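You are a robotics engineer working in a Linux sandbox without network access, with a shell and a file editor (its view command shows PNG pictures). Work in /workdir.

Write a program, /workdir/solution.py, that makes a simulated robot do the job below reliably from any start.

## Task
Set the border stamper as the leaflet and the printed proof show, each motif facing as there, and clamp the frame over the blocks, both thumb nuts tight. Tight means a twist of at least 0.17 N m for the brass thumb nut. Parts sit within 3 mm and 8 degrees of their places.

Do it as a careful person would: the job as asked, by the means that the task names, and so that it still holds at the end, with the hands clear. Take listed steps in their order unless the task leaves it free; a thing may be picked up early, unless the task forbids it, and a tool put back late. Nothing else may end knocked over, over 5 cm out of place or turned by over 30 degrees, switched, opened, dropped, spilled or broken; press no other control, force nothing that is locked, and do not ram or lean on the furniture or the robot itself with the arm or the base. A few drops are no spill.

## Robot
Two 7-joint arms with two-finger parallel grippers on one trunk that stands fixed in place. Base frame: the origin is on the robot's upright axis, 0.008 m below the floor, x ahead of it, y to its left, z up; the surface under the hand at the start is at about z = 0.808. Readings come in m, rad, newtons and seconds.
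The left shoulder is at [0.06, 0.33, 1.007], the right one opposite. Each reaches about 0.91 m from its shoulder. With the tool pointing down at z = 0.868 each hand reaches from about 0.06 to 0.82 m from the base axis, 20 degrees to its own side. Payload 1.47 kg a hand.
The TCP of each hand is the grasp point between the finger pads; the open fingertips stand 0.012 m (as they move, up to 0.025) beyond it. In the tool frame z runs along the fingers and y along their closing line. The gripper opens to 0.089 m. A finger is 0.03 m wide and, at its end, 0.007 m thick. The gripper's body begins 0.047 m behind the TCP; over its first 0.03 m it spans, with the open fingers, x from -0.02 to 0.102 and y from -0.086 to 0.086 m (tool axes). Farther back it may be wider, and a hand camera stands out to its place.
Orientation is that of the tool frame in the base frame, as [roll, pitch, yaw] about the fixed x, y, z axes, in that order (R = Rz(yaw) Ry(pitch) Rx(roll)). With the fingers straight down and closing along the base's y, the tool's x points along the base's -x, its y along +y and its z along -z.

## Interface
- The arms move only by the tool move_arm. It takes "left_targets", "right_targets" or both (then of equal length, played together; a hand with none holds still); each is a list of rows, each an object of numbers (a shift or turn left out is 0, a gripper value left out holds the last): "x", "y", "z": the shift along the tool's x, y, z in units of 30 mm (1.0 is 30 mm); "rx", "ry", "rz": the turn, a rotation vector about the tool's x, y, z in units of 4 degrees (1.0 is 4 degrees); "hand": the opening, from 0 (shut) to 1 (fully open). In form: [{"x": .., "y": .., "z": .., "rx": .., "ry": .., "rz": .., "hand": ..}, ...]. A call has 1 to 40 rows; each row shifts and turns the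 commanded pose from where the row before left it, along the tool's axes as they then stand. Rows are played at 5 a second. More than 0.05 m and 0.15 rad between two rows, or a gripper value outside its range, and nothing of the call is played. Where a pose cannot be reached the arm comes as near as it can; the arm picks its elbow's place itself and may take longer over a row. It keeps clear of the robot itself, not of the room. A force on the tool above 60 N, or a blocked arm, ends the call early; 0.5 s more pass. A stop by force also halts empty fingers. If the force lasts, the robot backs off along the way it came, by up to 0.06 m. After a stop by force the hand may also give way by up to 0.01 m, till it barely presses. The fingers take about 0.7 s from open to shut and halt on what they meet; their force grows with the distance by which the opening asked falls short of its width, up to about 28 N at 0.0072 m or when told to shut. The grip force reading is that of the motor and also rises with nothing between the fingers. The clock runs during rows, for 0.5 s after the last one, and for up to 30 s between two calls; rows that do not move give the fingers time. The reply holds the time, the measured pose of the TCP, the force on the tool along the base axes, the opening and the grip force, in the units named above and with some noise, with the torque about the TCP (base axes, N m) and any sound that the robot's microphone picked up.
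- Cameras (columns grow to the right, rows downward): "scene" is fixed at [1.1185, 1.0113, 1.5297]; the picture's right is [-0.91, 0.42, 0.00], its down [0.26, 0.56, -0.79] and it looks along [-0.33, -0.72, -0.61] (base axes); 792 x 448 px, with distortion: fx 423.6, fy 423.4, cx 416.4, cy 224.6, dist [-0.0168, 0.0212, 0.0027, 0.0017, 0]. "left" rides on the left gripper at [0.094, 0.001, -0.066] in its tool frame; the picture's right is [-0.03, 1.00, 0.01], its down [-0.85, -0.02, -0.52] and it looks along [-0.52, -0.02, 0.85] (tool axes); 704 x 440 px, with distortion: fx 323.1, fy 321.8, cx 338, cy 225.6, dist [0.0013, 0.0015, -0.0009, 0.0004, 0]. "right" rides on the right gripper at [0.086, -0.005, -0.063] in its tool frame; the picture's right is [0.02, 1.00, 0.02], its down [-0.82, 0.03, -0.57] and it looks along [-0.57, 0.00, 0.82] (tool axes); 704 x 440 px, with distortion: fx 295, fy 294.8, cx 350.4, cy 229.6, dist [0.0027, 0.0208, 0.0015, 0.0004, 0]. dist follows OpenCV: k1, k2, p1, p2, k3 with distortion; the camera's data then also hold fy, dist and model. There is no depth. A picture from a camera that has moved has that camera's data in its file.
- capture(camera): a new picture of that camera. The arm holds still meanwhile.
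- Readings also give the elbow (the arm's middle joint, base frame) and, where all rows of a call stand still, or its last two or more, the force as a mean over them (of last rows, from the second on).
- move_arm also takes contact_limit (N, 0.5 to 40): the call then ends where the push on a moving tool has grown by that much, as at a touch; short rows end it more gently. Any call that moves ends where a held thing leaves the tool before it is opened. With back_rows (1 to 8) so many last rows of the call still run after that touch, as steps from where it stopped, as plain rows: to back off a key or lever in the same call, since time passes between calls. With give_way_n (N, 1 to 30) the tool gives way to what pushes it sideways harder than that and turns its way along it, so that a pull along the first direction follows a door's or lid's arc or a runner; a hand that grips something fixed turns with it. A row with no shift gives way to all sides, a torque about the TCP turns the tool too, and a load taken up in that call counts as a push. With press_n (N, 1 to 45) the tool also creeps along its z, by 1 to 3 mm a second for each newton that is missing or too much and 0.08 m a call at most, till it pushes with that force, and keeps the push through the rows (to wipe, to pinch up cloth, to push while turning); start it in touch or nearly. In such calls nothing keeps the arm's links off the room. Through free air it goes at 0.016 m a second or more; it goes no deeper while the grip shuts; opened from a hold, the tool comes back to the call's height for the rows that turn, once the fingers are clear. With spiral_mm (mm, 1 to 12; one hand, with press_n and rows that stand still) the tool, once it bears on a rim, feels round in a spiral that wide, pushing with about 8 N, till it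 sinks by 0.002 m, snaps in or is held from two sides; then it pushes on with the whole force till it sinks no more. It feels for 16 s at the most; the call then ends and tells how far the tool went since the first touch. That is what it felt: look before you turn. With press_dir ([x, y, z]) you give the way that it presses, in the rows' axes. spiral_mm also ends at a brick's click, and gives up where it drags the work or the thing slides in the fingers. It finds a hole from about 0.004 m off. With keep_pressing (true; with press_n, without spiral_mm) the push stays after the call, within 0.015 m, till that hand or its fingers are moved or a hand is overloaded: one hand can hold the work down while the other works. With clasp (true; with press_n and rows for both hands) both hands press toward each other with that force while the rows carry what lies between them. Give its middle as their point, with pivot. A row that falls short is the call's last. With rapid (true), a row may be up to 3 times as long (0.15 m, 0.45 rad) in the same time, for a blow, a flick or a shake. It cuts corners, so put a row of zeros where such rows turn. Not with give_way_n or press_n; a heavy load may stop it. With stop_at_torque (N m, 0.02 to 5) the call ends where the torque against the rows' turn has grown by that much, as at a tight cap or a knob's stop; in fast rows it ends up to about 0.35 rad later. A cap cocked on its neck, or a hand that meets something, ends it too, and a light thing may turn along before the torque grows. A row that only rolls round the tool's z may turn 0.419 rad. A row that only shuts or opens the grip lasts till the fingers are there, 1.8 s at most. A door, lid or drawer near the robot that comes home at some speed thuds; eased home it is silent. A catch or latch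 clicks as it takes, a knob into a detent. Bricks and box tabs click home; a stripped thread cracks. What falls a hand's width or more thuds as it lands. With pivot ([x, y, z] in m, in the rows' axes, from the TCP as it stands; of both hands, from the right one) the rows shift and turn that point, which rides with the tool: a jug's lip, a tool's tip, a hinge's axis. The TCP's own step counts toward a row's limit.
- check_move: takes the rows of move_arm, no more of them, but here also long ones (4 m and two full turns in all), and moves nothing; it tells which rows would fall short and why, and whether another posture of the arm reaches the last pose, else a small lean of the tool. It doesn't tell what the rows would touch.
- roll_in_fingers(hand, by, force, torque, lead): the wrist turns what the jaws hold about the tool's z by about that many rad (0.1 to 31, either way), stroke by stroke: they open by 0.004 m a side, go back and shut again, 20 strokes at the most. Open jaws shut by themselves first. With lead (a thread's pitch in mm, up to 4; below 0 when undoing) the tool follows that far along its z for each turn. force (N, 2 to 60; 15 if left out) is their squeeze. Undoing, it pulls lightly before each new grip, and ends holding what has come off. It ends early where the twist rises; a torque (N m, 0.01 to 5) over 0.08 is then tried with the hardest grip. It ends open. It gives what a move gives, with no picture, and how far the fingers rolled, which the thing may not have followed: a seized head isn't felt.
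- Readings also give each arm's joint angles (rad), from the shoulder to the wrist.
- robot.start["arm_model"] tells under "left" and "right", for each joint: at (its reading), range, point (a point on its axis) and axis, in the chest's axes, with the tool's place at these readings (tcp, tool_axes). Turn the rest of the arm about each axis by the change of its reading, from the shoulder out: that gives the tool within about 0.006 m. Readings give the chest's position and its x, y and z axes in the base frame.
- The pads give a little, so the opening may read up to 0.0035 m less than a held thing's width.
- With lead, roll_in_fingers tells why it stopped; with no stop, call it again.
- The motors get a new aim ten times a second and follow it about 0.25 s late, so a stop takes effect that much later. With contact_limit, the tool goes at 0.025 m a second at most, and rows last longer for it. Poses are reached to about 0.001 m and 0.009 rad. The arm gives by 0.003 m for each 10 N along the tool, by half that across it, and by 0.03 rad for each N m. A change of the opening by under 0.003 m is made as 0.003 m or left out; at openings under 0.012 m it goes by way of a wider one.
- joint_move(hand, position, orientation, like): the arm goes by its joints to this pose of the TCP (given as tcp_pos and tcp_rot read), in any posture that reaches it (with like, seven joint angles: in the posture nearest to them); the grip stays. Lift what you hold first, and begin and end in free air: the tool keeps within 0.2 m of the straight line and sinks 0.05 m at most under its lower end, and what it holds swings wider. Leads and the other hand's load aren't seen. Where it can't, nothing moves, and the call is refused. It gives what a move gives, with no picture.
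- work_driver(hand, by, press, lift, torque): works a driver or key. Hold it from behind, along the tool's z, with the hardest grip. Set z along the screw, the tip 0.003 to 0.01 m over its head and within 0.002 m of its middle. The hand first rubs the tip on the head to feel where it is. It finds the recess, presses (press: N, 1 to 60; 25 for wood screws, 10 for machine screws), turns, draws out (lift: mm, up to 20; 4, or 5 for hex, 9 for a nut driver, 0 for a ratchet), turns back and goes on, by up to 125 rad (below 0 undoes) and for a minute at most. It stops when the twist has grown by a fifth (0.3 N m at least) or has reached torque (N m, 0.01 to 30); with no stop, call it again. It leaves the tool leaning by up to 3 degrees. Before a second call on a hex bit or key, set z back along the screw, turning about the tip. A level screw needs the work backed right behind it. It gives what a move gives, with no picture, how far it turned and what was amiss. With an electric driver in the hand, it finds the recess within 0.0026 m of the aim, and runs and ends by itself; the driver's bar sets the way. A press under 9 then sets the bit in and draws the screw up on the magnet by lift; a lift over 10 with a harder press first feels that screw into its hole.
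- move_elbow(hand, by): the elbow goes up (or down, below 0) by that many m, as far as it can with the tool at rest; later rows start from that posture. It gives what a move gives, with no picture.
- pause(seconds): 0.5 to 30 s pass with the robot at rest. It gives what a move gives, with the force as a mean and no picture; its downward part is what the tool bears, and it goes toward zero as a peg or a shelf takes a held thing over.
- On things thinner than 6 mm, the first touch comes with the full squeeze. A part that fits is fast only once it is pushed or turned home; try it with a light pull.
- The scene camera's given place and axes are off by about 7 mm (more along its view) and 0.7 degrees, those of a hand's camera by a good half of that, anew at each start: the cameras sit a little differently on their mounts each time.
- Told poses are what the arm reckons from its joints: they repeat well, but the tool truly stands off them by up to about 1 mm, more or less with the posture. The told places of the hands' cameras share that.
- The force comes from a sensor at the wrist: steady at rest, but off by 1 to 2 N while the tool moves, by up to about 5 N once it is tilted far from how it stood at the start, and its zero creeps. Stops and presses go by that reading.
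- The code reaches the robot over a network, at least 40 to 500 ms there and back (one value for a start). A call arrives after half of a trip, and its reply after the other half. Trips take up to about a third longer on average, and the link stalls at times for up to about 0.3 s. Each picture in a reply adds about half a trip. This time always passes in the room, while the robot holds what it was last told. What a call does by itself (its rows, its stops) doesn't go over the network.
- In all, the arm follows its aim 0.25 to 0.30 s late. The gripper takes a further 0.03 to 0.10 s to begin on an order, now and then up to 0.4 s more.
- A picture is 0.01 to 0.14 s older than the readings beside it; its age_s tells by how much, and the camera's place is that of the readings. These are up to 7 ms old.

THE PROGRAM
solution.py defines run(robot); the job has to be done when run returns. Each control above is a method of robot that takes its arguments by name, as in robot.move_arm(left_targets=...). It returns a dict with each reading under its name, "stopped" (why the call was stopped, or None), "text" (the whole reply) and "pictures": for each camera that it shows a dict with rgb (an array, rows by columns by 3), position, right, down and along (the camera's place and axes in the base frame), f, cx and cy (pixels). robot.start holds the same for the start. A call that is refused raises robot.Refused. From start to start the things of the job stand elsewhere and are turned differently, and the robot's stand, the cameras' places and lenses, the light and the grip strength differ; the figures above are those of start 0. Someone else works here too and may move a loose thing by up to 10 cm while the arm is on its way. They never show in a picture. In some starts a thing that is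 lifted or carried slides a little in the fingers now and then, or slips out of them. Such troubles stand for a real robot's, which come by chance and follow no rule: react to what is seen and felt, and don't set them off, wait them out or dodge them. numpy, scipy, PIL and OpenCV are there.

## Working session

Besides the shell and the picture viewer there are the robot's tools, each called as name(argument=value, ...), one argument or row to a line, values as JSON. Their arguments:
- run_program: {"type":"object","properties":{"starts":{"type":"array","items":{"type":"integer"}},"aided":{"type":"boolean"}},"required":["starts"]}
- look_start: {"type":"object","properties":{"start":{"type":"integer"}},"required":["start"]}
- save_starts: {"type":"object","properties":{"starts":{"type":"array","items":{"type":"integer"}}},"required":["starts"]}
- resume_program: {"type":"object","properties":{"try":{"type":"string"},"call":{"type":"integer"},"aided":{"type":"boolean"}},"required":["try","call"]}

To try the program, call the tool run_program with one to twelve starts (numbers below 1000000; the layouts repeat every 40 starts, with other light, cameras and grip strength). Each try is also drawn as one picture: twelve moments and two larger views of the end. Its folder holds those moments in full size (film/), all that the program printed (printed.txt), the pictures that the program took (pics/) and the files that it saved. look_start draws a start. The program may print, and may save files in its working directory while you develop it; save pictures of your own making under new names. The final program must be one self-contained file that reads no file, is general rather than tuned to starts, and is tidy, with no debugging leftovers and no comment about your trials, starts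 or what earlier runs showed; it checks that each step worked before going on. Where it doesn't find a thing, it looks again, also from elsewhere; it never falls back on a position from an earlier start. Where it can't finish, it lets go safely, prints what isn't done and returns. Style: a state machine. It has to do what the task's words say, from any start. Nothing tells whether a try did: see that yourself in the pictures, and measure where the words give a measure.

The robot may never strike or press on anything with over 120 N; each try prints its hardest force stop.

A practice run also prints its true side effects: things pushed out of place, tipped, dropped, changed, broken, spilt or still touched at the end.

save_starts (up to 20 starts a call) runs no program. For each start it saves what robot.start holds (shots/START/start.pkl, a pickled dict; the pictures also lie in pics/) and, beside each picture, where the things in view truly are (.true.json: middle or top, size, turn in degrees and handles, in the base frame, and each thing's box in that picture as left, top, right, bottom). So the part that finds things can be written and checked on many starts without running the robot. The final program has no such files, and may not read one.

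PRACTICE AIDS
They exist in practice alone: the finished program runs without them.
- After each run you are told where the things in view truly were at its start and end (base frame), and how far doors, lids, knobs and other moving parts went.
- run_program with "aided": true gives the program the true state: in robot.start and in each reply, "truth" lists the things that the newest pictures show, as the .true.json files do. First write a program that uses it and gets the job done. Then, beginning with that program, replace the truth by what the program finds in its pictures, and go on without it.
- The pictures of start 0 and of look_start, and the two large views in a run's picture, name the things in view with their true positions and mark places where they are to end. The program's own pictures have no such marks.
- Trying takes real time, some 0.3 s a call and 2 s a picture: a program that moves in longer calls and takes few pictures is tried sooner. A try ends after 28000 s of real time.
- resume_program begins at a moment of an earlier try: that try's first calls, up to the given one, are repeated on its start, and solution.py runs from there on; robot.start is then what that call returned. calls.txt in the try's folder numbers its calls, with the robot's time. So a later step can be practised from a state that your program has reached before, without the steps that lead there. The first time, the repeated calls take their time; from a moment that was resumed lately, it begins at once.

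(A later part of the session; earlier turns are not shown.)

```bash
cd /workdir && cat src/50_hand* src/60_bench*
```

```text
# ---------------------------------------------------------------- the arms

OPEN = 0.089
FINGER_WIDTH = 0.031


def fingertip(opening):
    """How far the fingertips stand beyond the TCP; they ride on swinging links."""
    return np.sqrt(0.055 ** 2 - (opening / 2 - 0.0089) ** 2) - 0.0297


def finger_boxes(opening):
    """Tips, shanks and links of both fingers, in the tool's axes."""
    tip = fingertip(opening)
    return [Box.slab(FINGER_WIDTH, outer - inner, tip - back, tip - front,
                     y=side * (opening + inner + outer) / 2)
            for side in (1, -1)
            for inner, outer, front, back in ((0, 0.007, 0, 0.015), (0, 0.014, 0.015, 0.037),
                                              (0, 0.024, 0.037, 0.05), (0, 0.045, 0.05, 0.08))]


def hand_boxes(opening):
    """Fingers, body, camera and wrist."""
    return finger_boxes(opening) + [Box.slab(0.05, 0.1 + 0.8 * opening, -0.08, -0.047),
                                    Box.slab(0.11, 0.1, -0.11, -0.047, x=0.055), Box.slab(0.1, 0.1, -0.3, -0.077)]


def finger_shape(opening):
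    """The edges of the fingers that stand against the background in the hand's camera."""
    shape, tip = Shape("fingers", MM), fingertip(opening) * Z
    for side, path in itertools.product((1, -1), ([(-14, 0, -20), (-14, 0, -5)], [(-10, 0, -1.9), (10, 0, -1.9)],
                                                  [(15, 2.2, -2), (15, 6.8, -2)], [(15, 7.1, -3), (15, 7.1, -15)])):
        shape.line((np.array(path) * MM + opening / 2 * Y) * (1, side, 1) + tip)
    return shape


def tool_pose(position, heading, lean=0.0):
    """The tool pointing down, its camera side towards heading, its fingers leaning out that way."""
    return flat_pose(position, heading) @ turn(X * np.pi) @ turn(Y * lean)


class Arm:
    """Tells the posture in which an arm, with its elbow up, holds the tool at a pose."""

    def __init__(self, model, chest):
        points, axes = np.array(model["point"]), np.array(model["axis"])
        tool_z = unit(np.array(model["tcp"]) - points[6])
        hand = np.array(model["tcp"]) - points[5]
        self.shoulder = points[1] + chest
        self.upper = np.linalg.norm(points[3] - points[1])
        self.fore = np.linalg.norm(points[5] - points[3])
        self.hand_length = hand @ tool_z
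        self.hand_offset = np.linalg.norm(np.cross(hand, tool_z))
        self.upper_kink = np.arccos(abs(unit(points[3] - points[1]) @ axes[2]))
        self.fore_kink = np.arccos(abs(unit(points[5] - points[3]) @ axes[4]))
        self.sense = np.sign(axes[6] @ tool_z)

    def posture(self, poses):
        """Joint angles, and the distance from shoulder to wrist."""
        tool_x, tool_z = poses[..., :3, 0], poses[..., :3, 2]
        flange = place_of(poses) - self.hand_length * tool_z - self.shoulder
        forearm = unit(flange * (1, 1, 0))
        for _ in range(8):
            outward = unit(forearm - dot(forearm, tool_z)[..., None] * tool_z)
            wrist = flange - self.hand_offset * outward
            span = np.linalg.norm(wrist, axis=-1)
            rise = np.arcsin(wrist[..., 2] / span)
            drop = rise - self._corner(self.fore, span, self.upper) - self.fore_kink
            ahead = unit(wrist * (1, 1, 0))
            forearm = ahead * np.cos(drop)[..., None] + Z * np.sin(drop)[..., None]
        lift = rise + self._corner(self.upper, span, self.fore) + self.upper_kink
        side = np.cross(Z, ahead)
        joints = np.stack([
            self.sense * np.arctan2(ahead[..., 1], ahead[..., 0]),
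            np.pi / 2 - lift,
            np.zeros_like(lift),
            lift - drop,
            self.sense * np.arctan2(dot(tool_z, side), dot(tool_z, np.cross(side, forearm))),
            np.arccos(np.clip(dot(forearm, tool_z), -1, 1)),
            self.sense * np.arctan2(dot(np.cross(outward, tool_x), tool_z), dot(outward, tool_x))], -1)
        return joints, span

    @staticmethod
    def _corner(a, b, opposite):
        return np.arccos(np.clip((a * a + b * b - opposite * opposite) / (2 * a * b), -1, 1))

    def plumb(self, position):
        """The tool pointing straight down, with the wrist in the middle of its range."""
        return tool_pose(position, np.arctan2(*(position - self.shoulder)[1::-1]))

    def ease(self, poses):
        """1 for a pose well within reach, falling through 0 at the limits."""
        joints, span = self.posture(poses)
        margins = [(self.upper + self.fore - 0.009 - span) / 0.04, (span - 0.17) / 0.05,
                   (joints[..., 5] - 0.3) / 0.3, (1.7 - abs(joints[..., 4])) / 0.5,
                   (2.75 - abs(joints[..., 6])) / 0.7]
        for back in (self.hand_length / 2, self.hand_length):
            to_other = self.shoulder * (1, -1, 1) - place_of(poses) + back * poses[..., :3, 2]
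            margins.append((np.linalg.norm(to_other[..., :2], axis=-1) - 0.25) / 0.05)
        return np.minimum(np.min(margins, axis=0), 1)

    def drawn_in(self, pose):
        """The pose, brought as far towards the shoulder as it takes to be within reach."""
        inward = unit((self.shoulder - place_of(pose)) * (1, 1, 0))
        poses = np.array([shift(*inward * by) @ pose for by in np.arange(0, 0.2, 0.005)])
        return poses[np.argmax(self.ease(poses) > -0.1)]


def camera_pose(picture):
    axes = np.array([picture[axis] for axis in ("right", "down", "along")]).T
    return shift(*picture["position"]) @ turn(Rotation.from_matrix(axes).as_rotvec())


class Hand:
    """Moves one hand and keeps its latest readings; load is what it holds, posed in the tool's axes."""

    def __init__(self, robot, name):
        self.robot, self.name, self.reading = robot, name, robot.start
        self.arm = Arm(robot.start["arm_model"][name], np.array(robot.start["chest position"]))
        self.side = np.sign(self.arm.shoulder[1])
        self.rest = tool_pose((0.25, self.side * 0.52, 1.17), self.side * 0.8)
        self.ready = tool_pose((0.45, self.side * 0.33, 1.18), 0)
        self.finger_pictures = [robot.start["pictures"][name]]
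        self.focal = self.finger_pictures[0]["f"]
        self.told_mount = self.mount = inv(self.pose) @ camera_pose(self.finger_pictures[0])
        self.load = None

    def read(self, key):
        return np.array(self.reading[f"{self.name}_{key}"])

    @property
    def pose(self):
        return shift(*self.read("tcp_pos")) @ turn(Rotation.from_euler("xyz", self.read("tcp_rot")).as_rotvec())

    @property
    def opening(self):
        return float(self.read("grip_width"))

    @property
    def twisted(self):
        """Whether the shoulder has wound far off the posture that Arm reckons with."""
        return abs(self.read("joint angles")[0] - self.arm.posture(self.pose)[0][0]) > 1.3

    def untwist(self):
        self.call("joint_move", hand=self.name, position=place_of(self.ready).tolist(),
                  orientation=Rotation.from_matrix(self.ready[:3, :3]).as_euler("xyz").tolist(),
                  like=self.arm.posture(self.ready)[0].tolist())

    def call(self, control, **arguments):
        self.reading = getattr(self.robot, control)(**arguments)
        return self.reading["stopped"]

    def rows(self, rows, **options):
        return self.call("move_arm", **{f"{self.name}_targets": rows}, **options)

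    def follow(self, poses, opening=None, **options):
        """Runs through closely spaced poses; gives the reason if it was stopped."""
        rows = []
        for before, after in zip([self.pose] + poses, poses):
            step = inv(before) @ after
            values = np.r_[place_of(step) / 0.03, turn_of(step) / (4 * DEG)]
            rows.append(dict(zip(("x", "y", "z", "rx", "ry", "rz"), map(float, values))))
        if opening is not None:
            rows[0]["hand"] = float(min(opening / OPEN, 1))
        for first in range(0, len(rows), 40):
            stopped = self.rows(rows[first:first + 40], **options)
            if stopped:
                return stopped
        return None

    def way(self, start, goal, pace=0.04, roll=None):
        """Poses from start to goal, turning the way round that the wrist's range allows."""
        lean = swing(start[:3, 2], goal[:3, 2])
        twist = turn_of(inv(turn(lean) @ start) @ goal)[2]
        rolls = self.arm.posture(np.array([start, goal]))[0][:, 6]
        wanted = self.arm.sense * (rolls[1] - (rolls[0] if roll is None else roll))
        twist = wanted + wrap(twist - wanted)
        travel = place_of(goal) - place_of(start)
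        count = int(np.ceil(max(np.linalg.norm(travel) / pace, np.hypot(np.linalg.norm(lean), twist) / 0.14, 1)))
        rotation = shift(*-place_of(start)) @ start
        return [shift(*place_of(start) + s * travel) @ turn(s * lean) @ rotation @ turn(s * twist * Z)
                for s in np.arange(1, count + 1) / count]

    def path(self, goals, pace):
        poses = self.way(self.pose, goals[0], pace, self.read("joint angles")[6])
        return poses + [pose for start, goal in zip(goals, goals[1:]) for pose in self.way(start, goal, pace)]

    def move(self, *goals, pace=0.04, opening=None, **options):
        """Goes through free air by straight legs."""
        stopped = self.follow(self.path(goals, pace), opening, **options)
        if not stopped and 0.012 < gap(self.pose, goals[-1])[0] < 0.04:
            stopped = self.follow(self.path(goals[-1:], 0.005), contact_limit=5)
        distance, angle = gap(self.pose, goals[-1])
        if stopped:
            raise Setback(stopped)
        if distance > 0.012 or angle > 0.08:
            raise Shortfall(f"the {self.name} hand did not arrive")

    def settle(self, goal, within=0.4 * MM):
        """Corrects what is left of a move's error."""
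        for _ in range(4):
            distance, angle = gap(self.pose, goal)
            if np.linalg.norm((place_of(self.pose) - place_of(goal))[:2]) < within and distance < 2 * MM and angle < 0.012:
                return
            self.move(goal, pace=0.01)

    def feel(self, *goals, force=3.0, pace=0.003):
        """Goes slowly by straight legs; tells whether it touched something on the way."""
        return bool(self.follow(self.path(goals, pace), contact_limit=force))

    def feel_round(self):
        """Presses down in a spiral till the load sinks into a hole."""
        self.rows([{}] * 3, press_n=8, spiral_mm=3, press_dir=(-self.pose[2, :3]).tolist())

    def grip(self, opening):
        self.rows([{"hand": float(min(opening / OPEN, 1))}])

    def roll(self, by, lead, force=15, **options):
        """Turns what is between the fingers; gives how far they rolled and whether the twist stopped them."""
        rolled, stopped = 0.0, None
        for _ in range(int(abs(by) / 10) + 1):
            if not stopped and rolled < abs(by) - 0.2:
                stroke = float(np.sign(by) * min(abs(by) - rolled, 15))
                stopped = self.call("roll_in_fingers", hand=self.name, by=stroke, force=force, lead=lead / MM, **options)
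                rolled += abs(self.reading["fingers rolled"])
        return rolled, "torque" in (stopped or "")

    @property
    def holds(self):
        return self.load is not None and self.opening > 8 * MM

    def check_hold(self):
        if not self.holds:
            raise Setback(f"the {self.load.kind} has slipped out of the fingers")

    def boxes(self, opening=None):
        """Hand and load, in the tool's axes; with an opening, also the hand as it will be then."""
        return hand_boxes(self.opening) + (hand_boxes(opening) if opening else []) + (self.load.boxes if self.load else [])

    def look(self):
        self.call("pause", seconds=0.5)
        picture = self.robot.capture(camera=self.name)["pictures"][self.name]
        if self.opening > OPEN - 0.6 * MM and len(self.finger_pictures) < 4:
            self._calibrate(picture)
        return View(picture, self.pose @ self.mount, placed(finger_boxes(self.opening), self.pose))

    def _calibrate(self, picture):
        """Finds how the camera truly sits, by the open fingers in the mean of several pictures."""
        self.finger_pictures.append(picture)
        mean = dict(picture, rgb=np.mean([other["rgb"] for other in self.finger_pictures], 0))
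        views, fingers = [View(mean, self.told_mount)], finger_shape(self.opening)
        rough = search(fingers, np.eye(4), views, leeway(5, 5), sigmas=(6, 4, 3, 2, 1.4, 1, 0, 0))
        self.mount = inv(refine(fingers, rough, views, leeway(3, 3, 0.25, 0.25))) @ self.told_mount


# ---------------------------------------------------------------- what is known of the table

class Bench:
    """Where the things are.

    home is the pose in which the bed was found: its x runs from the leaflet towards the blocks,
    its y towards the back of the table, and its origin lies on the table top.
    """
    TABLE = Box.slab(3, 3, -0.5, 0)
    KEPT_CLEAR = [Box.slab(0.5, 1, 0, 0.28, x=-0.445),         # the leaflet's side
                  Box.slab(2, 0.5, 0, 0.21, y=0.42),           # the back, with iron and sprayer
                  Box.slab(0.7, 0.4, 0, 0.02, x=-0.15, y=0.28)]  # the ironing pad
    LOW_CLUTTER = Box.slab(2, 0.5, 0, 0.047, y=0.27)

    def __init__(self, bed):
        self.bed, self.home = bed, levelled(bed.pose)
        self.frame = self.proof = self.board = self.cup = None
        self.loose = []
        self.mounted = {}

    def at(self, x, y, z=0.0):
        return self.home @ shift(x, y, z)

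    @property
    def boards(self):
        return [board for board in (self.proof, self.board) if board]

    def level(self, points):
        """The height of the table or board under the points."""
        on_board = np.any([board.distance(points, 2) < 0 for board in self.boards], 0)
        return self.home[2, 3] + BOARD_TOP * on_board

    def stands(self, part):
        """Whether a part stands upright on the table or on a board."""
        return tilt_of(part.pose) < DEG and abs(part.pose[2, 3] - self.level(part.middle)) < MM

    def remember(self, thing):
        if thing.kind == "frame":
            self.frame = thing
        else:
            self.loose.append(thing)

    def forget(self, thing):
        self.loose = [part for part in self.loose if part is not thing]
        if thing is self.frame:
            self.frame = None

    @property
    def stamper(self):
        return Stamper(self.mounted.values())

    def stamper_boxes(self):
        return placed(self.stamper.boxes, self.bed.pose)

    def on_bed(self, key):
        return Thing(self.mounted[key].kind, self.bed.pose @ self.mounted[key].pose)

    def fixtures(self):
        """Boxes of all that is not to be touched, the table itself aside."""
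        boxes = placed(self.KEPT_CLEAR, self.home) + self.boards
        if self.proof:
            boxes += [Box.slab(10 * MM, 48 * MM, 0, REST_TOP, x, 25 * MM).at(self.proof.pose) for x in (-88 * MM, 88 * MM)]
        if self.cup is not None:
            boxes += [Box.slab(0.084, 0.036, 0, CUP_TOP).at(flat_pose(self.cup, k * np.pi / 4)) for k in range(4)]
        return boxes

    def lying_boxes(self, without=None):
        return [box for thing in self.loose + [self.frame] if thing and thing is not without for box in thing.boxes]

    def obstacles(self, without=None):
        stamper = [] if without is self.bed else self.stamper_boxes()
        return [self.TABLE.at(self.home)] + self.fixtures() + stamper + self.lying_boxes(without)

    def hiders(self, near, without=None):
        """Boxes that may hide something within a hand's width of a point."""
        boxes = self.stamper_boxes() + self.lying_boxes(without)
        return [box for box in boxes if 2 * MM < box.distance(near) < 0.1]

    def free_spots(self, part, shunned=()):
        """A few spots, well apart, where the part can stand with room for the fingers; each with its cost."""
        spots = apply(self.home, raised(grid(np.arange(-0.1, 0.55, 0.006), np.arange(-0.22, 0.03, 0.006)), 0))
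        front = max(apply(inv(self.home), self.board.corners())[:, 1].min(), -0.2)
        edges = np.array([board.distance(spots, 2) for board in self.boards])
        flat = ((edges < -22 * MM) | (edges > 30 * MM)).all(0)
        flat &= (edges < 0).any(0) | (apply(inv(self.home), spots)[:, 1] > front + 0.01) & (apply(inv(self.home), spots)[:, 1] < 0)
        others = [box for box in self.obstacles(part)[1:] if not any(box is board for board in self.boards)]
        room = np.min([box.distance(spots, 2) for box in others + list(shunned)], 0)
        costs = (45 * MM - room).clip(0, None) / 0.02 + np.linalg.norm(spots - part.middle, axis=1)
        costs += 2 * np.linalg.norm(spots[:, :2] - BETWEEN_HANDS, axis=1)
        chosen = []
        for index in np.argsort(costs):
            if flat[index] and room[index] > 25 * MM and all(np.linalg.norm(spots[index] - spots[k]) > 0.05 for k in chosen):
                chosen.append(index)
        return [(np.r_[spots[index, :2], self.level(spots[index])], costs[index]) for index in chosen[:7]]
```

```bash
cd /workdir && cat src/70_plan*
```

```text
# ---------------------------------------------------------------- planning

BETWEEN_HANDS = (0.45, 0.0)
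SPARE = 12 * MM
HOVER = 55 * MM
HEEL = -170 * MM
UNDERSIDE = np.array([(x, y, 2 * MM * (abs(x) < -HEEL - MM))
                      for x, y in grid(np.linspace(HEEL, -HEEL, 86), (-BED_WIDTH / 2, 0, BED_WIDTH / 2))])


@dataclass(eq=False)
class Grasp:
    """The tool's pose in the axes of the thing that it grips."""
    pose: np.ndarray
    width: float
    cost: float
    mounts: bool


def grasp(width, lowest, heading, lean, short=0.0, cost=0.0, mounts=False, axes=np.eye(4)):
    """A grasp with the lowest corner of the fingers at that height; mounts tells if the thing can be mounted so.

    Leaning fingers may stay short of the thing's far side, so that they clear the table when it lies on that side.
    """
    height = lowest + 9 * MM * np.cos(lean) + 15 * MM * abs(np.sin(lean))
    pose = turn(Z * heading) @ tool_pose((-short * np.sign(lean), 0, height), 0, lean) @ shift(z=9 * MM - fingertip(width))
    return Grasp(axes @ pose, width, cost + 0.3 * abs(lean) + 40 * short, mounts)


@functools.cache
def grasps_of(kind):
    if kind == "bed":
        return [grasp(BED_WIDTH, 2 * MM, *way, axes=shift(STUDS[1])) for way in grid((0, 180), np.arange(-10, 51, 10)) * DEG]
    if kind == "frame":
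        return [grasp(FRAME_WIDTH, lowest, *way, cost=12 * abs(x) + 20 * lowest, mounts=lowest > 0, axes=shift(x))
                for lowest, x in grid((1.5, -3), np.arange(-90, 91, 15)) * MM for way in grid((0, 180), np.arange(0, 49, 12)) * DEG]
    ways = [(heading * DEG, lean * DEG, short * MM)
            for heading, lean, short in grid(np.arange(0, 360, 30 if kind == "nut" else 90), np.arange(-90, 91, 15), (0, 4.5, 9))
            if not short or abs(lean) > 20 and (kind != "nut" or short < 5 and heading % 180 == 0)]
    over = shift(z=NUT_TOP if kind == "nut" else 8 * MM) @ turn(X * np.pi)
    if kind == "nut":
        return ([grasp(NUT, 8 * MM, *way, mounts=True) for way in ways if not way[1]]
                + [grasp(NUT, 1 * MM, *way) for way in ways]
                + [grasp(NUT, 0, *way, axes=over) for way in ways if not way[2] and not 35 * DEG < abs(way[1]) < 70 * DEG])
    return ([grasp(BODY, FLANGE_TOP + 3.5 * MM, *way, mounts=abs(way[1]) < 50 * DEG and not way[2]) for way in ways]
            + [grasp(FLANGE, -2 * MM, *way, axes=over) for way in ways])


@functools.cache
def viewpoints():
    """Camera poses a unit away from the origin, which they show a little above the middle; and their headings."""
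    ways = grid(*[np.arange(-0.78, 0.8, 0.13)] * 2, np.arange(0, 360, 20) * DEG)
    sights = unit(raised(ways[:, :2], 1))
    return np.array([shift(*sight) @ turn(swing(Z, sight)) @ turn(Z * (heading - np.pi / 2)) @ turn(X * (np.pi - 0.12))
                     for sight, heading in zip(sights, ways[:, 2])]), ways[:, 2]


def awkwardness(hand, tools, above=HOVER):
    """The cost of tool poses and of the poses above them; infinite where they are not to be had."""
    tilt, slope = np.arccos(np.clip(-tools[..., 2, 2], -1, 1)), np.arcsin(np.clip(abs(tools[..., 2, 1]), 0, 1))
    costs, sound = np.full(tilt.shape, np.inf), (tilt < 56 * DEG) & (slope < 25 * DEG) & (tools[..., 2, 0] > -0.55)
    ease = np.minimum(hand.arm.ease(tools[sound]), hand.arm.ease(lifted(tools[sound], above)))
    costs[sound] = np.where(ease > 0, (tilt + 3 * slope)[sound] + 0.6 * (1 - ease) ** 2, np.inf)
    return costs


@dataclass
class Transfer:
    """A way to carry a thing to a pose; final unless that is only a stop on the way to a goal."""
    hand: Hand
    grasp: Grasp
    pose: np.ndarray
    final: bool
    cost: float


class Planner:
    """Chooses hands, grasps and places."""

    def __init__(self, bench, hands):
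        self.bench, self.hands = bench, hands
        self.chance = np.random.default_rng(0)    # keeps a stop that led nowhere from being chosen for ever

    def rests(self, thing, shunned=(), tilts=(0, 25)):
        """Poses in which a loose thing can be let go, each with its cost; it settles upright or on its side."""
        if thing.kind == "frame":
            return [(self.bench.proof.pose @ flat_pose((x, 25 * MM, REST_TOP), yaw), abs(x) * 5)
                    for x, yaw in grid((0, 15 * MM, 30 * MM), (0, np.pi))]
        shape, rests = SHAPES[thing.kind], []
        spots = self.bench.free_spots(thing, shunned)
        for tilt, yaw, side in grid(tilts, np.arange(0, 360, 30), np.arange(0, 360, 90)) * DEG:
            if tilt or not side:
                pose = turn(Z * yaw) @ turn(Y * tilt) @ turn(Z * side) @ shift(*-shape.middle)
                pose = lifted(pose, 6 * MM * (tilt > 102 * DEG) - apply(pose, shape.points)[:, 2].min())
                rests += [(flat_pose(spot, yaw_of(self.bench.home)) @ pose, cost + 2 * tilt) for spot, cost in spots]
        return rests

    def transfer(self, thing, goals, active, mounting=False, shunned=()):
        """The best way to take a thing to one of the goals, or else to a place from which there is one."""
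        grasps = grasps_of(thing.kind)
        grips = np.array([one.pose for one in grasps])
        obstacles = self.bench.obstacles(thing)

        def cramp(pose, index):
            room = clearance(placed(hand_boxes(grasps[index].width + SPARE), pose @ grips[index]), obstacles)
            return np.inf if room < 0 else max(0.0, 1 - room / (4 * MM))

        def costs_at(places):
            poses, costs = map(np.array, zip(*places))
            return np.array([awkwardness(hand, poses[:, None] @ grips) + costs[:, None] for hand in self.hands])

        def cheapest(places, costs, final):
            least, choice = np.inf, None
            for hand, place, index in zip(*np.unravel_index(np.argsort(costs, None)[:400], costs.shape)):
                if costs[hand, place, index] >= least:
                    break
                cost = costs[hand, place, index] + cramp(places[place][0], index)
                if cost < least:
                    least, choice = cost, Transfer(self.hands[hand], grasps[index], places[place][0], final, cost)
            return choice

        if not goals:
            return None
        picking = costs_at([(thing.pose, 0)])
        for costs, hand in zip(picking, self.hands):
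            rolls = hand.arm.posture(thing.pose @ grips)[0][:, 6]
            costs += 0.05 * abs(rolls - hand.read("joint angles")[6]) if hand is active else 0.6
        for index in np.flatnonzero(np.isfinite(picking).any((0, 1))):
            picking[..., index] += cramp(thing.pose, index) + grasps[index].cost
        putting = costs_at(goals) + [0 if one.mounts or not mounting else np.inf for one in grasps]
        direct = cheapest(goals, picking + putting, True)
        stops = [] if direct else self.rests(thing, shunned, (0,) if mounting else (90, 105) if thing.kind == "nut" else (100, 120))
        if not stops:
            return direct
        onward = putting.min(1)
        for hand, index in np.argwhere(np.isfinite(onward)):
            onward[hand, index] += cramp(goals[putting[hand, :, index].argmin()][0], index) + grasps[index].cost
        poses = np.array([pose for pose, _ in stops])
        tips = poses[:, None] @ np.array([one.pose @ shift(z=fingertip(one.width + SPARE)) for one in grasps])
        digging = tips[..., 2, 3] - abs(tips[..., 2, 0]) * FINGER_WIDTH / 2 < self.bench.level(place_of(poses))[:, None]
        stopping = np.where(digging, np.inf, costs_at(stops) + self.chance.uniform(0, 0.2, (len(stops), 1)))
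        return cheapest(stops, picking + stopping + (stopping + onward[:, None]).min((0, 2))[:, None], False)

    def aside(self, part, active, shunned):
        """The best way to stand a part on a free spot outside the shunned boxes."""
        return self.transfer(part, self.rests(part, shunned), active, shunned=shunned)

    def unloading(self, hand):
        """A pose in which the hand can put its load down as it holds it."""
        thing = Thing(hand.load.kind, hand.pose @ hand.load.pose)
        options = [(awkwardness(hand, pose @ inv(hand.load.pose)) + cost, pose) for pose, cost in self.rests(thing)]
        for cost, pose in sorted(options, key=lambda option: option[0]):
            boxes = placed(hand_boxes(hand.opening + SPARE), pose @ inv(hand.load.pose))
            if np.isfinite(cost) and clearance(boxes, self.bench.obstacles()) > 0:
                return pose
        raise Setback(f"there is no room for the {thing.kind}")

    def route(self, hand, goal, opening=None):
        """Poses by which the hand gets to a goal: the lowest way that is clear and within reach."""
        def over(pose, z):
            return hand.arm.drawn_in(at_height(pose, max(pose[2, 3], z)))

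        def room(pose):
            return clearance(placed(boxes, pose), obstacles)

        boxes, obstacles, routes = hand.boxes(opening), self.bench.obstacles(), []
        wanted = min(12 * MM, room(hand.pose) - MM, room(goal) - MM)
        for rise in (0, 0.025, 0.06, 0.12, 0.22):
            z = min(hand.pose[2, 3], goal[2, 3]) + rise
            stops = [over(hand.pose, z), over(goal, z)][:2 * bool(rise)] + [goal]
            poses = hand.path(stops, 0.02)
            flaw = max(wanted - min(map(room, poses)), 0) - 0.01 * min(hand.arm.ease(np.array(poses)).min() + 0.15, 0)
            if flaw <= 0:
                return stops
            routes.append((flaw, stops))
        return min(routes, key=lambda route: route[0])[1]

    def outlook(self, target, fineness, active, earlier=()):
        """A hand and its pose for a picture of the target, that fine per pixel, from another side than earlier ones."""
        cameras, headings = viewpoints()
        sights, options = place_of(cameras), []
        costs = 2 * (1 - sights[:, 2]) + 0.2 * abs(wrap(headings - yaw_of(self.bench.home) - np.pi / 2)) ** 2
        for view in earlier:
            apart = np.arccos((sights @ unit(place_of(view.camera) - target)).clip(-1, 1))
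            costs = costs + 12 * (25 * DEG - apart).clip(0, None)
        for hand in self.hands:
            tools = cameras @ inv(hand.mount)
            tools[:, :3, 3] += target + sights * (fineness * hand.focal - 1)
            ease = hand.arm.ease(tools)
            folded = (0.3 - hand.arm.posture(tools)[0][:, 1]).clip(0, None)
            total = costs + 0.4 * (1 - ease) ** 2 + folded + 0.8 * (hand is not active)
            options += [(total[k], hand, tools[k]) for k in np.flatnonzero((ease > 0.1) & (tools[:, 2, 2] < -0.45))]
        obstacles = self.bench.obstacles() + [Bench.LOW_CLUTTER.at(self.bench.home)]
        for _, hand, tool in sorted(options, key=lambda option: option[0]):
            if clearance(placed(hand_boxes(OPEN), tool), obstacles) > 15 * MM:
                return hand, tool
        return None

    def pitched_bed(self, pose, pitch):
        """The bed over a level pose, with its near end raised by that angle, let down till it touches."""
        pose = pose @ shift(HEEL) @ turn(-Y * pitch) @ shift(-HEEL)
        underside = apply(pose, UNDERSIDE)
        return lifted(pose, (self.bench.level(underside) - underside[:, 2]).max())

    def resting_bed(self, pose):
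        """The bed as it comes to lie at a place, maybe with one end on a board."""
        return min((self.pitched_bed(levelled(pose), pitch) for pitch in np.arange(0, 3, 0.05) * DEG), key=lambda one: one[2, 3])

    def raised_bed(self, pose, share):
        """The bed with its near end raised, by that share of what it takes to clear the block board."""
        above = UNDERSIDE[self.bench.board.distance(apply(pose, UNDERSIDE), 2) < 6 * MM, 0]
        pitch = np.arctan2(BOARD_TOP + 2 * MM, above.min(initial=1) - HEEL)
        return self.pitched_bed(pose, np.clip(pitch, 3 * DEG, 12 * DEG) * share)

    def haul(self, start, goal):
        """Poses of the bed as it is raised at its near end, swung about its heel, slid, swung again and lowered."""
        heels = [apply(pose, HEEL * X) for pose in (start, goal)]
        run = (heels[1] - heels[0]) * np.sign((heels[1] - heels[0]) @ start[:3, 0])
        course = np.arctan2(run[1], run[0]) if np.linalg.norm(run) > 0.1 else yaw_of(start)
        stages = np.array([(*heels[end][:2], wrap(yaw - course), share) for end, yaw, share in (
            (0, yaw_of(start), 0), (0, yaw_of(start), 1), (0, course, 1),
            (1, course, 1), (1, yaw_of(goal), 1), (1, yaw_of(goal), 0))])
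        steps = [stages[:1]] + [np.linspace(a, b, int(np.linalg.norm((b - a) * (1, 1, 0.4, 0.08)) / 0.008) + 2)[1:]
                                for a, b in zip(stages, stages[1:])]
        return np.array([self.raised_bed(flat_pose((x, y, 0), course + yaw) @ shift(-HEEL), share)
                         for x, y, yaw, share in np.concatenate(steps)])

    def hauler(self, poses):
        """The cost of taking the bed through the poses, and the hand and grasp that do it best."""
        options = [(awkwardness(hand, poses[::3] @ one.pose, 0.02).max() + one.cost, hand, one)
                   for hand in self.hands for one in grasps_of("bed")]
        beside = [box for box in self.bench.fixtures() + (self.bench.frame.boxes if self.bench.frame else [])
                  if box is not self.bench.board]

        def cramped(cost, hand, one):
            boxes = placed(hand_boxes(one.width), one.pose) + SHAPES["bed"].boxes[:1]
            room = min(clearance(placed(boxes, pose), beside) for pose in [*poses[4::4], poses[-1]])
            return cost + max(1 - room / (10 * MM), 0) ** 2 * 4, hand, one

        options.sort(key=lambda option: option[0])
        return min([cramped(*option) for option in options[:3] if np.isfinite(option[0])] or options,
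                   key=lambda option: option[0])

    def lane(self, poses):
        """Boxes round all that the bed and the fingers sweep."""
        swept = [Box.slab(BED_LENGTH + 0.03, BED_WIDTH + 0.03, -6 * MM, 0.1), Box.slab(0.08, 0.11, -6 * MM, 0.1, STUDS[1])]
        return [box.at(pose) for pose in [*poses[::3], poses[-1]] for box in swept]

    def discomfort(self, pose):
        """The cost of working with the bed at a pose; infinite unless it lies firm and both studs are within reach."""
        bench, along = self.bench, np.arange(0, 0.1, 0.004)
        spots = apply(pose, raised(grid(along, (-10 * MM, 10 * MM)), 0)[:, None] * [(1, 1, 0), (-1, 1, 0)])
        firm = along[(bench.board.distance(spots, 2) < 0).reshape(len(along), -1).all(1)].max(initial=0)
        studs = apply(pose, [(x, 0, 0.075) for x in STUDS])
        ease = np.max([[hand.arm.ease(hand.arm.plumb(stud)) for stud in studs] for hand in self.hands], 0).min()
        if firm < 45 * MM or ease < 0 or bench.cup is not None and np.linalg.norm((studs[1] - bench.cup)[:2]) < 0.11:
            return np.inf
        return 3 * (1 - firm / 0.1) ** 2 + 2 * (1 - ease) ** 2

    def work_place(self):
        """A pose for the bed across the block board, with its heel off the board; None if it can be taken to none."""
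        bench, options = self.bench, []
        for x, y, yaw in grid(np.arange(0.1, 0.22, 0.012), np.arange(-0.024, 0.025, 0.008), np.arange(-39, 7, 3) * DEG):
            pose = bench.home @ flat_pose((x, y, 0), yaw) @ shift(-HEEL)
            if bench.board.distance(apply(pose, UNDERSIDE[:3]), 2).min() > 38 * MM:
                strip = Box.slab(BED_LENGTH + 0.06, BED_WIDTH + 0.06, 0, 0.1).at(pose)
                crowd = sum(strip.distance(part.middle, 2) < 0 for part in bench.loose)
                squeeze = max(1 - clearance(placed(SHAPES["bed"].boxes, pose), [bench.proof]) / (12 * MM), 0)
                options.append((self.discomfort(pose) + 0.15 * crowd + 4 * squeeze + 15 * abs(y), pose))
        least, choice = np.inf, None
        for rank, (cost, pose) in enumerate(sorted(options, key=lambda option: option[0])):
            if cost >= least or rank > 25 and least < cost + 3:
                break
            cost += self.hauler(self.haul(bench.bed.pose, pose))[0]
            if cost < least:
                least, choice = cost, pose
        return choice
```

```bash
cd /workdir && cat src/80_work*
```

```text
# ---------------------------------------------------------------- skills

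WIDE, MEDIUM, CLOSE = 0.85 * MM, 0.75 * MM, 0.55 * MM    # what a pixel spans in a view of a region, the bed, a part
FRAME_SEAT = POCKET_FLOOR + FLANGE_TOP
NUT_PERCH, NUT_SEAT = STUD_TOP - 5 * MM, FRAME_SEAT + FRAME_TOP
NUT_PITCH, NUT_TORQUE = 1 * MM, 0.25
NUT_RUN = 2 * np.pi * (NUT_PERCH - NUT_SEAT) / NUT_PITCH
HAUL_PACE = 1.7 * MM    # any faster, and the jerks of its rubber feet work the bed out of the fingers
ENDS_UNSEEN = np.array([0, 1, 1, 1, 1, 1])    # from near, nothing tells where the frame is along its length
PECKS = [np.array([np.cos(2.4 * k), 0.55 * np.sin(2.4 * k)]) * k ** 0.6 * 0.6 * MM for k in range(28)]


class Worker:
    """Looks, takes, carries, fits, hauls and screws, with one hand at a time."""

    def __init__(self, hands, bench):
        self.hands, self.hand, self.bench = hands, hands[0], bench
        self.planner = Planner(bench, hands)

    def travel(self, hand, goal, opening=None):
        if hand is not self.hand:
            self.travel(self.hand, self.hand.rest)
            self.hand = hand
        if hand.twisted and not hand.load:
            hand.follow(hand.path(self.planner.route(hand, hand.ready), 0.04))
            hand.untwist()
        stops = self.planner.route(hand, goal, opening)
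        if hand.load and hand.load.kind == "frame":
            hand.move(*stops, pace=0.005, contact_limit=6)
        else:
            hand.move(*stops, pace=0.025 if hand.load else 0.04, opening=opening)

    def rise(self):
        """Goes straight up, clear of the things on the table."""
        hand = self.hand
        by = np.clip(self.bench.home[2, 3] + 0.11 - hand.pose[2, 3], 0, HOVER)
        hand.move(lifted(hand.pose, by / 2), hand.arm.drawn_in(lifted(hand.pose, by)), pace=0.015)

    def look_round(self, target, fineness=WIDE, count=3):
        """Views of a point from different sides."""
        views = []
        for _ in range(count):
            outlook = self.planner.outlook(target, fineness, self.hand, views)
            if outlook:
                with contextlib.suppress(Shortfall):
                    self.travel(*outlook, OPEN)
                views.append(self.hand.look())
        return views

    def note_parts(self, views, centre, size):
        """Replaces what is known of the loose parts in a square by what the views show."""
        bench = self.bench
        square = flat_pose((*centre[:2], bench.home[2, 3]), yaw_of(bench.home))
        found = find_parts(views, square, size, bench.level, bench.stamper_boxes() + (bench.frame.boxes if bench.frame else []))
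        bench.loose = found + [
            part for part in bench.loose
            if not (abs(apply(inv(square), part.middle)).max() < size / 2 and views_of(part.middle, views))
            and all(np.linalg.norm(part.middle - other.middle) > 18 * MM for other in found)]

    def scan(self, centre, fineness):
        self.note_parts(self.look_round(centre, fineness), centre, 0.3 if fineness == WIDE else 0.08)

    def measure_bed(self, views, spread):
        """Corrects the bed's pose by views of it and of all that is mounted on it; tells whether they show it."""
        bench, hand = self.bench, self.hand
        hiders = bench.lying_boxes() + (placed(hand.load.boxes, hand.pose) if hand.load else [])
        bed = locate(bench.stamper, bench.bed.pose, views, spread, hiders)
        if bed.fit > FAINT_FIT:
            bench.bed = bed
        return bed is bench.bed

    def find_again(self, shape, near):
        """The stamper or the frame, wherever it has come to lie round a point."""
        for x, y in ((0, 0), (0.12, -0.05), (-0.12, -0.05)):
            centre = flat_pose((*near[:2], self.bench.home[2, 3]), yaw_of(self.bench.home)) @ shift(x, y)
            views = self.look_round(place_of(centre))
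            for top in (24 * MM, 8 * MM, 45 * MM)[:3 * bool(views)]:
                thing = find_long(shape, views, lifted(centre, top), 0.6, 0.55, leeway(4, 5, 2, 1))
                if thing.fit > LEAST_FIT:
                    return thing
        raise Setback(f"the {shape.kind} is not in sight")

    def refind_bed(self):
        """Measures the bed anew, and searches for it unless it lies flat near where it was."""
        bench = self.bench
        views = self.look_round(bench.bed.middle)
        bench.bed.pose = self.planner.resting_bed(bench.bed.pose)
        self.measure_bed(views, leeway(6, 0, 0, 2))
        pocket_apart = [self.planner.resting_bed(bench.bed.pose @ shift(x)) for x in POCKETS[2:-2]]
        bed = best(fitted(bench.stamper, pose, views, leeway(2, 0, 0, 0.5), bench.lying_boxes()) for pose in pocket_apart)
        bench.bed = bed if bed.fit > GOOD_FIT else best([bed, self.find_again(bench.stamper, bed.middle)])

    def measure_stowed_frame(self):
        """Finds just where the frame lies on its rests; once it is in the hand, its ends are out of sight."""
        frame = self.bench.frame
        resting = at_height(levelled(frame.pose), self.bench.home[2, 3] + REST_TOP)
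        self.bench.frame = locate(frame.shape, resting, self.look_round(frame.middle), leeway(3, 0, 0, 1))
        if self.bench.frame.fit < LEAST_FIT:
            raise Setback("the frame is not on its rests")

    def inspect(self, keys):
        """Checks from several sides that mounted parts sit in their places; those that do not count as loose again."""
        bench = self.bench
        middle = np.mean([bench.on_bed(key).middle for key in keys], 0)
        views = self.look_round(middle, CLOSE if keys[0] in STUDS else MEDIUM)
        self.measure_bed(views, leeway(2, 0, 0, 0.5))
        amiss = []
        for key in keys:
            seat, part = bench.on_bed(key).pose, bench.mounted.pop(key)
            hiders = bench.stamper_boxes()
            seen = locate(part.shape, seat, views, leeway(1, 3, 1, 0.3) if key == "frame" else leeway(1.5, 2, 3, 3), hiders)
            settled = fitted(part.shape, at_height(seat, seen.pose[2, 3]) if key in STUDS else seat, views, leeway(1, 0, 0, 2), hiders)
            if sits(seen, seat) or settled.fit > max(seen.fit - 0.02, LEAST_FIT):
                bench.mounted[key] = Thing(part.kind, inv(bench.bed.pose) @ settled.pose)
            else:
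                amiss.append(part.kind)
                bench.remember(seen)
        if amiss:
            raise Setback(f"not in place: {', '.join(amiss)}")

    def confirm(self, thing, view):
        """Corrects a thing's pose by a last look from above, as it may have been moved."""
        hiders = self.bench.hiders(thing.middle, thing)
        if thing.kind == "frame":
            seen = locate(thing.shape, thing.pose, [view], leeway(1.5, 0, 0, 0.5) * ENDS_UNSEEN, hiders)
        else:
            alike = ("diamond", "nut") if thing.kind in ("diamond", "nut") else (thing.kind,)
            spread = leeway(4, 0, 0, 8) if self.bench.stands(thing) else leeway(2, 2, 3, 3)
            seen = best(locate(SHAPES[kind], thing.pose, [view], spread, hiders) for kind in alike)
        if seen.fit < LEAST_FIT or seen.kind != thing.kind:
            raise Setback(f"the {thing.kind} is not where it was")
        if thing.kind == "nut":
            seen.pose = seen.pose @ turn(Z * turn_of(inv(seen.pose) @ thing.pose)[2])
        thing.pose, thing.fit = seen.pose, seen.fit

    def take(self, thing, plan):
        """Picks a thing up as the plan says, which is asked again after the last look; gives the transfer."""
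        transfer = plan()
        for looked in (False, True):
            if not transfer:
                raise Setback(f"there is no way to take the {thing.kind}")
            hand, opening = transfer.hand, transfer.grasp.width + SPARE
            above = lifted(thing.pose @ transfer.grasp.pose, HOVER)
            if not looked or hand is not self.hand or gap(hand.pose, above)[1] > 0.2:
                self.travel(hand, above, opening)
            if not looked:
                self.confirm(thing, hand.look())
                transfer = plan()
        self.close_on(thing, transfer.grasp)
        self.bench.forget(thing)
        self.rise()
        return transfer

    def take_one(self, things, plan, shunned=()):
        """Picks up that one of the things for which the plan is best; failing that, one to set upright or out of the way."""
        def effort(thing):
            transfer = way(thing)
            return transfer.cost + 2 * (not transfer.final) + 3 * (thing.fit < GOOD_FIT) if transfer else np.inf

        def making_way(part):
            transfer = self.planner.aside(part, self.hand, [*shunned, *elbow_room])
            return transfer and replace(transfer, final=False)

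        bench = self.bench
        elbow_room = [Box(box.pose, box.low - 30 * MM, box.high + 30 * MM) for thing in things for box in thing.boxes]
        fallen = [part for part in bench.loose if part in things and not bench.stands(part)]
        beside = [part for part in bench.loose if part not in things and clearance(part.boxes, elbow_room) < 0]
        for choice, way in ((things, plan), (fallen, making_way), (beside, making_way)):
            efforts = list(map(effort, choice))
            if np.isfinite(efforts).any():
                thing = self.seen_closely(choice[np.argmin(efforts)])
                return self.take(thing, lambda: way(thing))
        raise Setback(f"there is no way to take the {things[0].kind}")

    def seen_closely(self, thing):
        """The thing itself, or what near views show in its place if it is a doubtful or fallen part."""
        if thing.kind == "frame" or thing.fit > GOOD_FIT and self.bench.stands(thing):
            return thing
        self.scan(thing.middle, CLOSE)
        for part in self.bench.loose:
            if part.kind == thing.kind and np.linalg.norm(part.middle - thing.middle) < 22 * MM:
                return part
        raise Setback(f"the {thing.kind} is not where it was")

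    def put_aside(self, parts, shunned):
        """Moves one of the parts to a free spot outside the shunned boxes."""
        self.put_down(self.take_one(parts, lambda part: self.planner.aside(part, self.hand, shunned), shunned).pose)

    def fetch(self, kind, seat):
        """Takes a part for a seat on the bed and gives the seat as the part will take it.

        It gives None if it had to move a part first, to clear the bed or for a better grasp.
        """
        bench = self.bench
        over_bed = [Box.slab(BED_LENGTH, BED_WIDTH - 10 * MM, BED_TOP, 0.1).at(bench.bed.pose)]
        strays = [part for part in bench.loose if clearance(part.boxes, over_bed) < 0]
        if strays:
            self.put_aside(strays, over_bed)
            return None
        things = [thing for thing in [*bench.loose, bench.frame] if thing and thing.kind == kind]
        if not things:
            raise Setback(f"a {kind} is missing")
        goals = [(bench.bed.pose @ pose, 0) for pose in like_poses(kind, seat)]
        transfer = self.take_one(things, lambda thing: self.planner.transfer(thing, goals, self.hand, mounting=True))
        if transfer.final:
            return inv(bench.bed.pose) @ transfer.pose
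        self.put_down(transfer.pose)
        return None

    def close_on(self, thing, grasp):
        """Lowers the open fingers round a thing and grips it."""
        hand, tool = self.hand, thing.pose @ grasp.pose
        back = unit(Z - tool[2, 1] * tool[:3, 1])
        hand.move(shift(*back * 20 * MM) @ tool, pace=0.015, opening=grasp.width + SPARE)
        hand.settle(shift(*back * 20 * MM) @ tool, 0.7 * MM)
        if hand.feel(tool, force=5, pace=0.004) and gap(hand.pose, tool)[0] > 3.5 * MM:
            raise Setback(f"the fingers met something on their way to the {thing.kind}")
        hand.grip(0)
        if not -4 * MM < hand.opening - grasp.width < 2 * MM:
            raise Setback(f"the fingers did not get hold of the {thing.kind}")
        hand.load = Thing(thing.kind, centred(inv(hand.pose) @ thing.pose, grasp.pose))

    def measure_load(self, view):
        """Finds how the load sits in the fingers, in which it may have slid or swung."""
        hand, shape = self.hand, self.hand.load.shape
        closing, expected = hand.load.pose[1, :3] ** 2, hand.pose @ hand.load.pose
        told = ENDS_UNSEEN if shape.kind == "frame" else 1
        firm = search(shape, expected, [view], told * leeway(1.5))
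        firm = fitted(shape, firm, [view], told * leeway(1, 0, 0, 0.3))
        slid = search(shape, expected, [view], told * np.r_[(1 - closing) * 4 * MM, closing * 8 * DEG])
        slid = fitted(shape, slid, [view], told * (leeway(1.5, 1.5, 0.3, 0.3) + np.r_[0, 0, 0, closing * 5 * DEG]))
        seen = slid if slid.fit > firm.fit + 0.06 else firm
        if seen.fit < FAINT_FIT:
            raise Setback(f"the {shape.kind} does not sit in the fingers as it should")
        hand.load.pose = inv(hand.pose) @ seen.pose

    def let_go(self, spare=SPARE):
        hand = self.hand
        hand.load = None
        hand.grip(hand.opening + spare)
        self.rise()

    def free_hand(self, at_once=False):
        """Sets down what the hand may hold, at a free place or at once where it is, and gets clear of it."""
        hand = self.hand
        hand.call("pause", seconds=1)
        if hand.holds and hand.load.kind != "bed" and not at_once:
            with contextlib.suppress(Setback):
                self.rise()
                self.put_down(self.planner.unloading(hand))
                return
        if hand.holds:
            hand.feel(at_height(hand.pose, self.bench.home[2, 3]), force=10 if hand.load.kind == "bed" else 3)
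        self.let_go()

    def put_down(self, pose):
        """Carries the load to a pose, sets it down by touch and lets go."""
        hand, load = self.hand, self.hand.load
        tool = pose @ inv(load.pose)
        self.travel(hand, lifted(tool, HOVER))
        hand.move(lifted(tool, 30 * MM), pace=0.015)
        hand.feel(lifted(tool, -12 * MM))
        hand.check_hold()
        if hand.pose[2, 3] - tool[2, 3] > 12 * MM:
            raise Setback(f"something lies where the {load.kind} was to go")
        thing = Thing(load.kind, hand.pose @ load.pose)
        if thing.kind != "frame" and tilt_of(pose) < 30 * DEG:
            upright = turn(swing(thing.pose[:3, 2], Z)) @ thing.pose
            thing = Thing(load.kind, flat_pose((*thing.middle[:2], self.bench.level(thing.middle)), yaw_of(upright)),
                          float(tilt_of(pose) < UPRIGHT))
        self.bench.remember(thing)
        self.let_go()

    def mount(self, key, seat):
        """Fits the load into a seat on the bed and lets go."""
        hand, kind = self.hand, self.hand.load.kind
        for _ in range(3):
            seated = self.aim(seat)
            if self.press_in(seated) if kind in MOTIFS else self.slip_on(seated, STUD_TOP - seat[2, 3]):
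                self.bench.mounted[key] = Thing(kind, seat)
                self.let_go()
                return
            hand.move(lifted(hand.pose, 20 * MM), pace=0.005)
        raise Setback(f"the {kind} did not go into its place")

    def aim(self, seat):
        """Holds the load over a seat on the bed and sees both in one picture; gives the tool's pose at the seat."""
        hand, bench = self.hand, self.bench
        self.travel(hand, bench.bed.pose @ at_height(seat, STUD_TOP + 14 * MM) @ inv(hand.load.pose))
        view = hand.look()
        hand.check_hold()
        self.measure_load(view)
        if not self.measure_bed([view], leeway(2.5, 0, 0, 0.7)):
            raise Setback("the bed is not where it was")
        return bench.bed.pose @ seat @ inv(hand.load.pose)

    def press_in(self, seated):
        """Lowers a block by touch, and feels for the pocket if it lands on the rim; tells whether it is in."""
        hand = self.hand
        hand.feel(at_height(seated, hand.pose[2, 3]), lifted(seated, 10 * MM))
        hand.feel(lifted(seated, 8 * MM), lifted(seated, -3 * MM), force=2.2, pace=0.0012)
        if MM < hand.pose[2, 3] - seated[2, 3] < 9 * MM:
            hand.feel_round()
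        hand.check_hold()
        return hand.pose[2, 3] - seated[2, 3] < 2 * MM

    def slip_on(self, seated, depth):
        """Lowers the load onto the studs by touch, ever farther round the aim; tells whether it sank by that depth.

        The arm strays a little on each way down, and by much the same each time; the next try allows for that.
        """
        hand, stray = self.hand, np.zeros(6)
        along = unit(seated[:3, 0] * (1, 1, 0))
        for x, y in PECKS:
            aimed = shift(*x * along + y * np.cross(Z, along)) @ seated
            tool = nudged(aimed, -stray, np.zeros(3))[0]
            clear = lifted(tool, depth + 3 * MM)
            hand.feel(at_height(hand.pose, clear[2, 3]), clear, lifted(tool, -3 * MM), force=2.2, pace=0.0012)
            hand.check_hold()
            if hand.pose[2, 3] - seated[2, 3] < depth - 1.8 * MM:
                hand.feel(at_height(hand.pose, seated[2, 3] - 3 * MM), force=6, pace=0.0015)
                if hand.pose[2, 3] - seated[2, 3] < 0.3 * depth + MM:
                    return True
            off = inv(at_height(aimed, hand.pose[2, 3])) @ hand.pose
            stray += 0.6 * np.r_[place_of(off), turn_of(off)]
        return False

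    def haul(self, goal):
        """Slides the bed to a pose by its near end, and sees where it has come to lie."""
        bench = self.bench
        poses = self.planner.haul(bench.bed.pose, goal)
        cost, hand, grasp = self.planner.hauler(poses)
        if not np.isfinite(cost):
            raise Stuck("no hand can slide the bed")
        self.travel(hand, lifted(bench.bed.pose @ grasp.pose, HOVER), grasp.width + SPARE)
        if not self.measure_bed([hand.look()], leeway(1.5, 0, 0, 0.3)):
            raise Setback("the bed is not where it was")
        self.close_on(bench.bed, grasp)
        poses = self.planner.haul(bench.bed.pose, goal)
        stopped = hand.follow(hand.path(poses[1:] @ inv(hand.load.pose), HAUL_PACE), contact_limit=25)
        bench.bed.pose = hand.pose @ hand.load.pose
        hand.check_hold()
        if stopped:
            raise Setback(f"the bed did not slide: {stopped}")
        self.let_go()
        self.refind_bed()
        if not np.less(gap(bench.bed.pose, poses[-1]), (12 * MM, 3 * DEG)).all():
            raise Setback("the bed has not come to lie where it should")

    def grip_nut(self, stud):
        """Grips the nut on a stud from straight above, with the wrist wound back."""
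        hold = grasp(NUT, COLLAR_TOP + 1.5 * MM, 0, 0)
        spot = place_of(self.bench.on_bed(stud).pose @ hold.pose)
        hand = max(self.hands, key=lambda one: one.arm.ease(one.arm.plumb(spot)) + 0.3 * (one is self.hand))
        tool = hand.arm.plumb(spot) @ turn(-Z * 1.7)
        self.travel(hand, lifted(tool, 30 * MM), NUT + SPARE)
        self.close_on(Thing("nut", tool @ inv(hold.pose)), hold)
        hand.load = None

    def screw(self, stud):
        """Starts the nut on its thread under a light push, runs it down, and checks that it is tight on the frame.

        The full twist is given in short turns only, since the bed may turn along under it.
        """
        hand, rolled, tight = self.hand, 0.0, False
        self.grip_nut(stud)
        hand.rows([{"rz": 3.0}] * 16, press_n=4, stop_at_torque=NUT_TORQUE / 2)
        for snug in (0.07, 0.08, 0.12):
            if not tight:
                rolled += hand.roll(2 * NUT_RUN - rolled, NUT_PITCH, torque=snug)[0]
                tight = hand.roll(0.5, NUT_PITCH, force=30, torque=NUT_TORQUE)[1]
        self.let_go(4 * MM)
        self.bench.mounted[stud].pose[2, 3] = NUT_SEAT if tight else NUT_PERCH
        self.refind_bed()
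        self.inspect([stud])
        if not tight:
            raise Setback("the nut has not come tight")
        if rolled < 0.7 * NUT_RUN and self.bench.mounted[stud].pose[2, 3] > NUT_SEAT + 2.5 * MM:
            self.grip_nut(stud)
            self.hand.roll(-rolled - np.pi, -NUT_PITCH, force=30)
            raise Setback("the nut has jammed on its thread")


def centred(pose, grasp):
    """The pose in the tool's axes that a thing takes as the jaws square and centre it."""
    point = apply(pose, place_of(grasp))
    return shift(*point * (1, 0, 1)) @ turn(swing((pose @ grasp)[:3, 1], Y)) @ shift(*-point) @ pose


def sits(part, seat):
    """Whether a part, as seen, is in a seat; a nut may be at any height on its stud."""
    x, y, z = apply(inv(seat), part.middle) - part.shape.middle
    if part.kind == "nut":
        return part.fit > FAINT_FIT and np.hypot(x, y) < 4 * MM and tilt_of(part.pose) < 15 * DEG
    turned = min(gap(part.pose, pose)[1] for pose in like_poses(part.kind, seat))
    return part.fit > FAINT_FIT and max(abs(x), abs(y), z) < 2.6 * MM and turned < 7 * DEG
```

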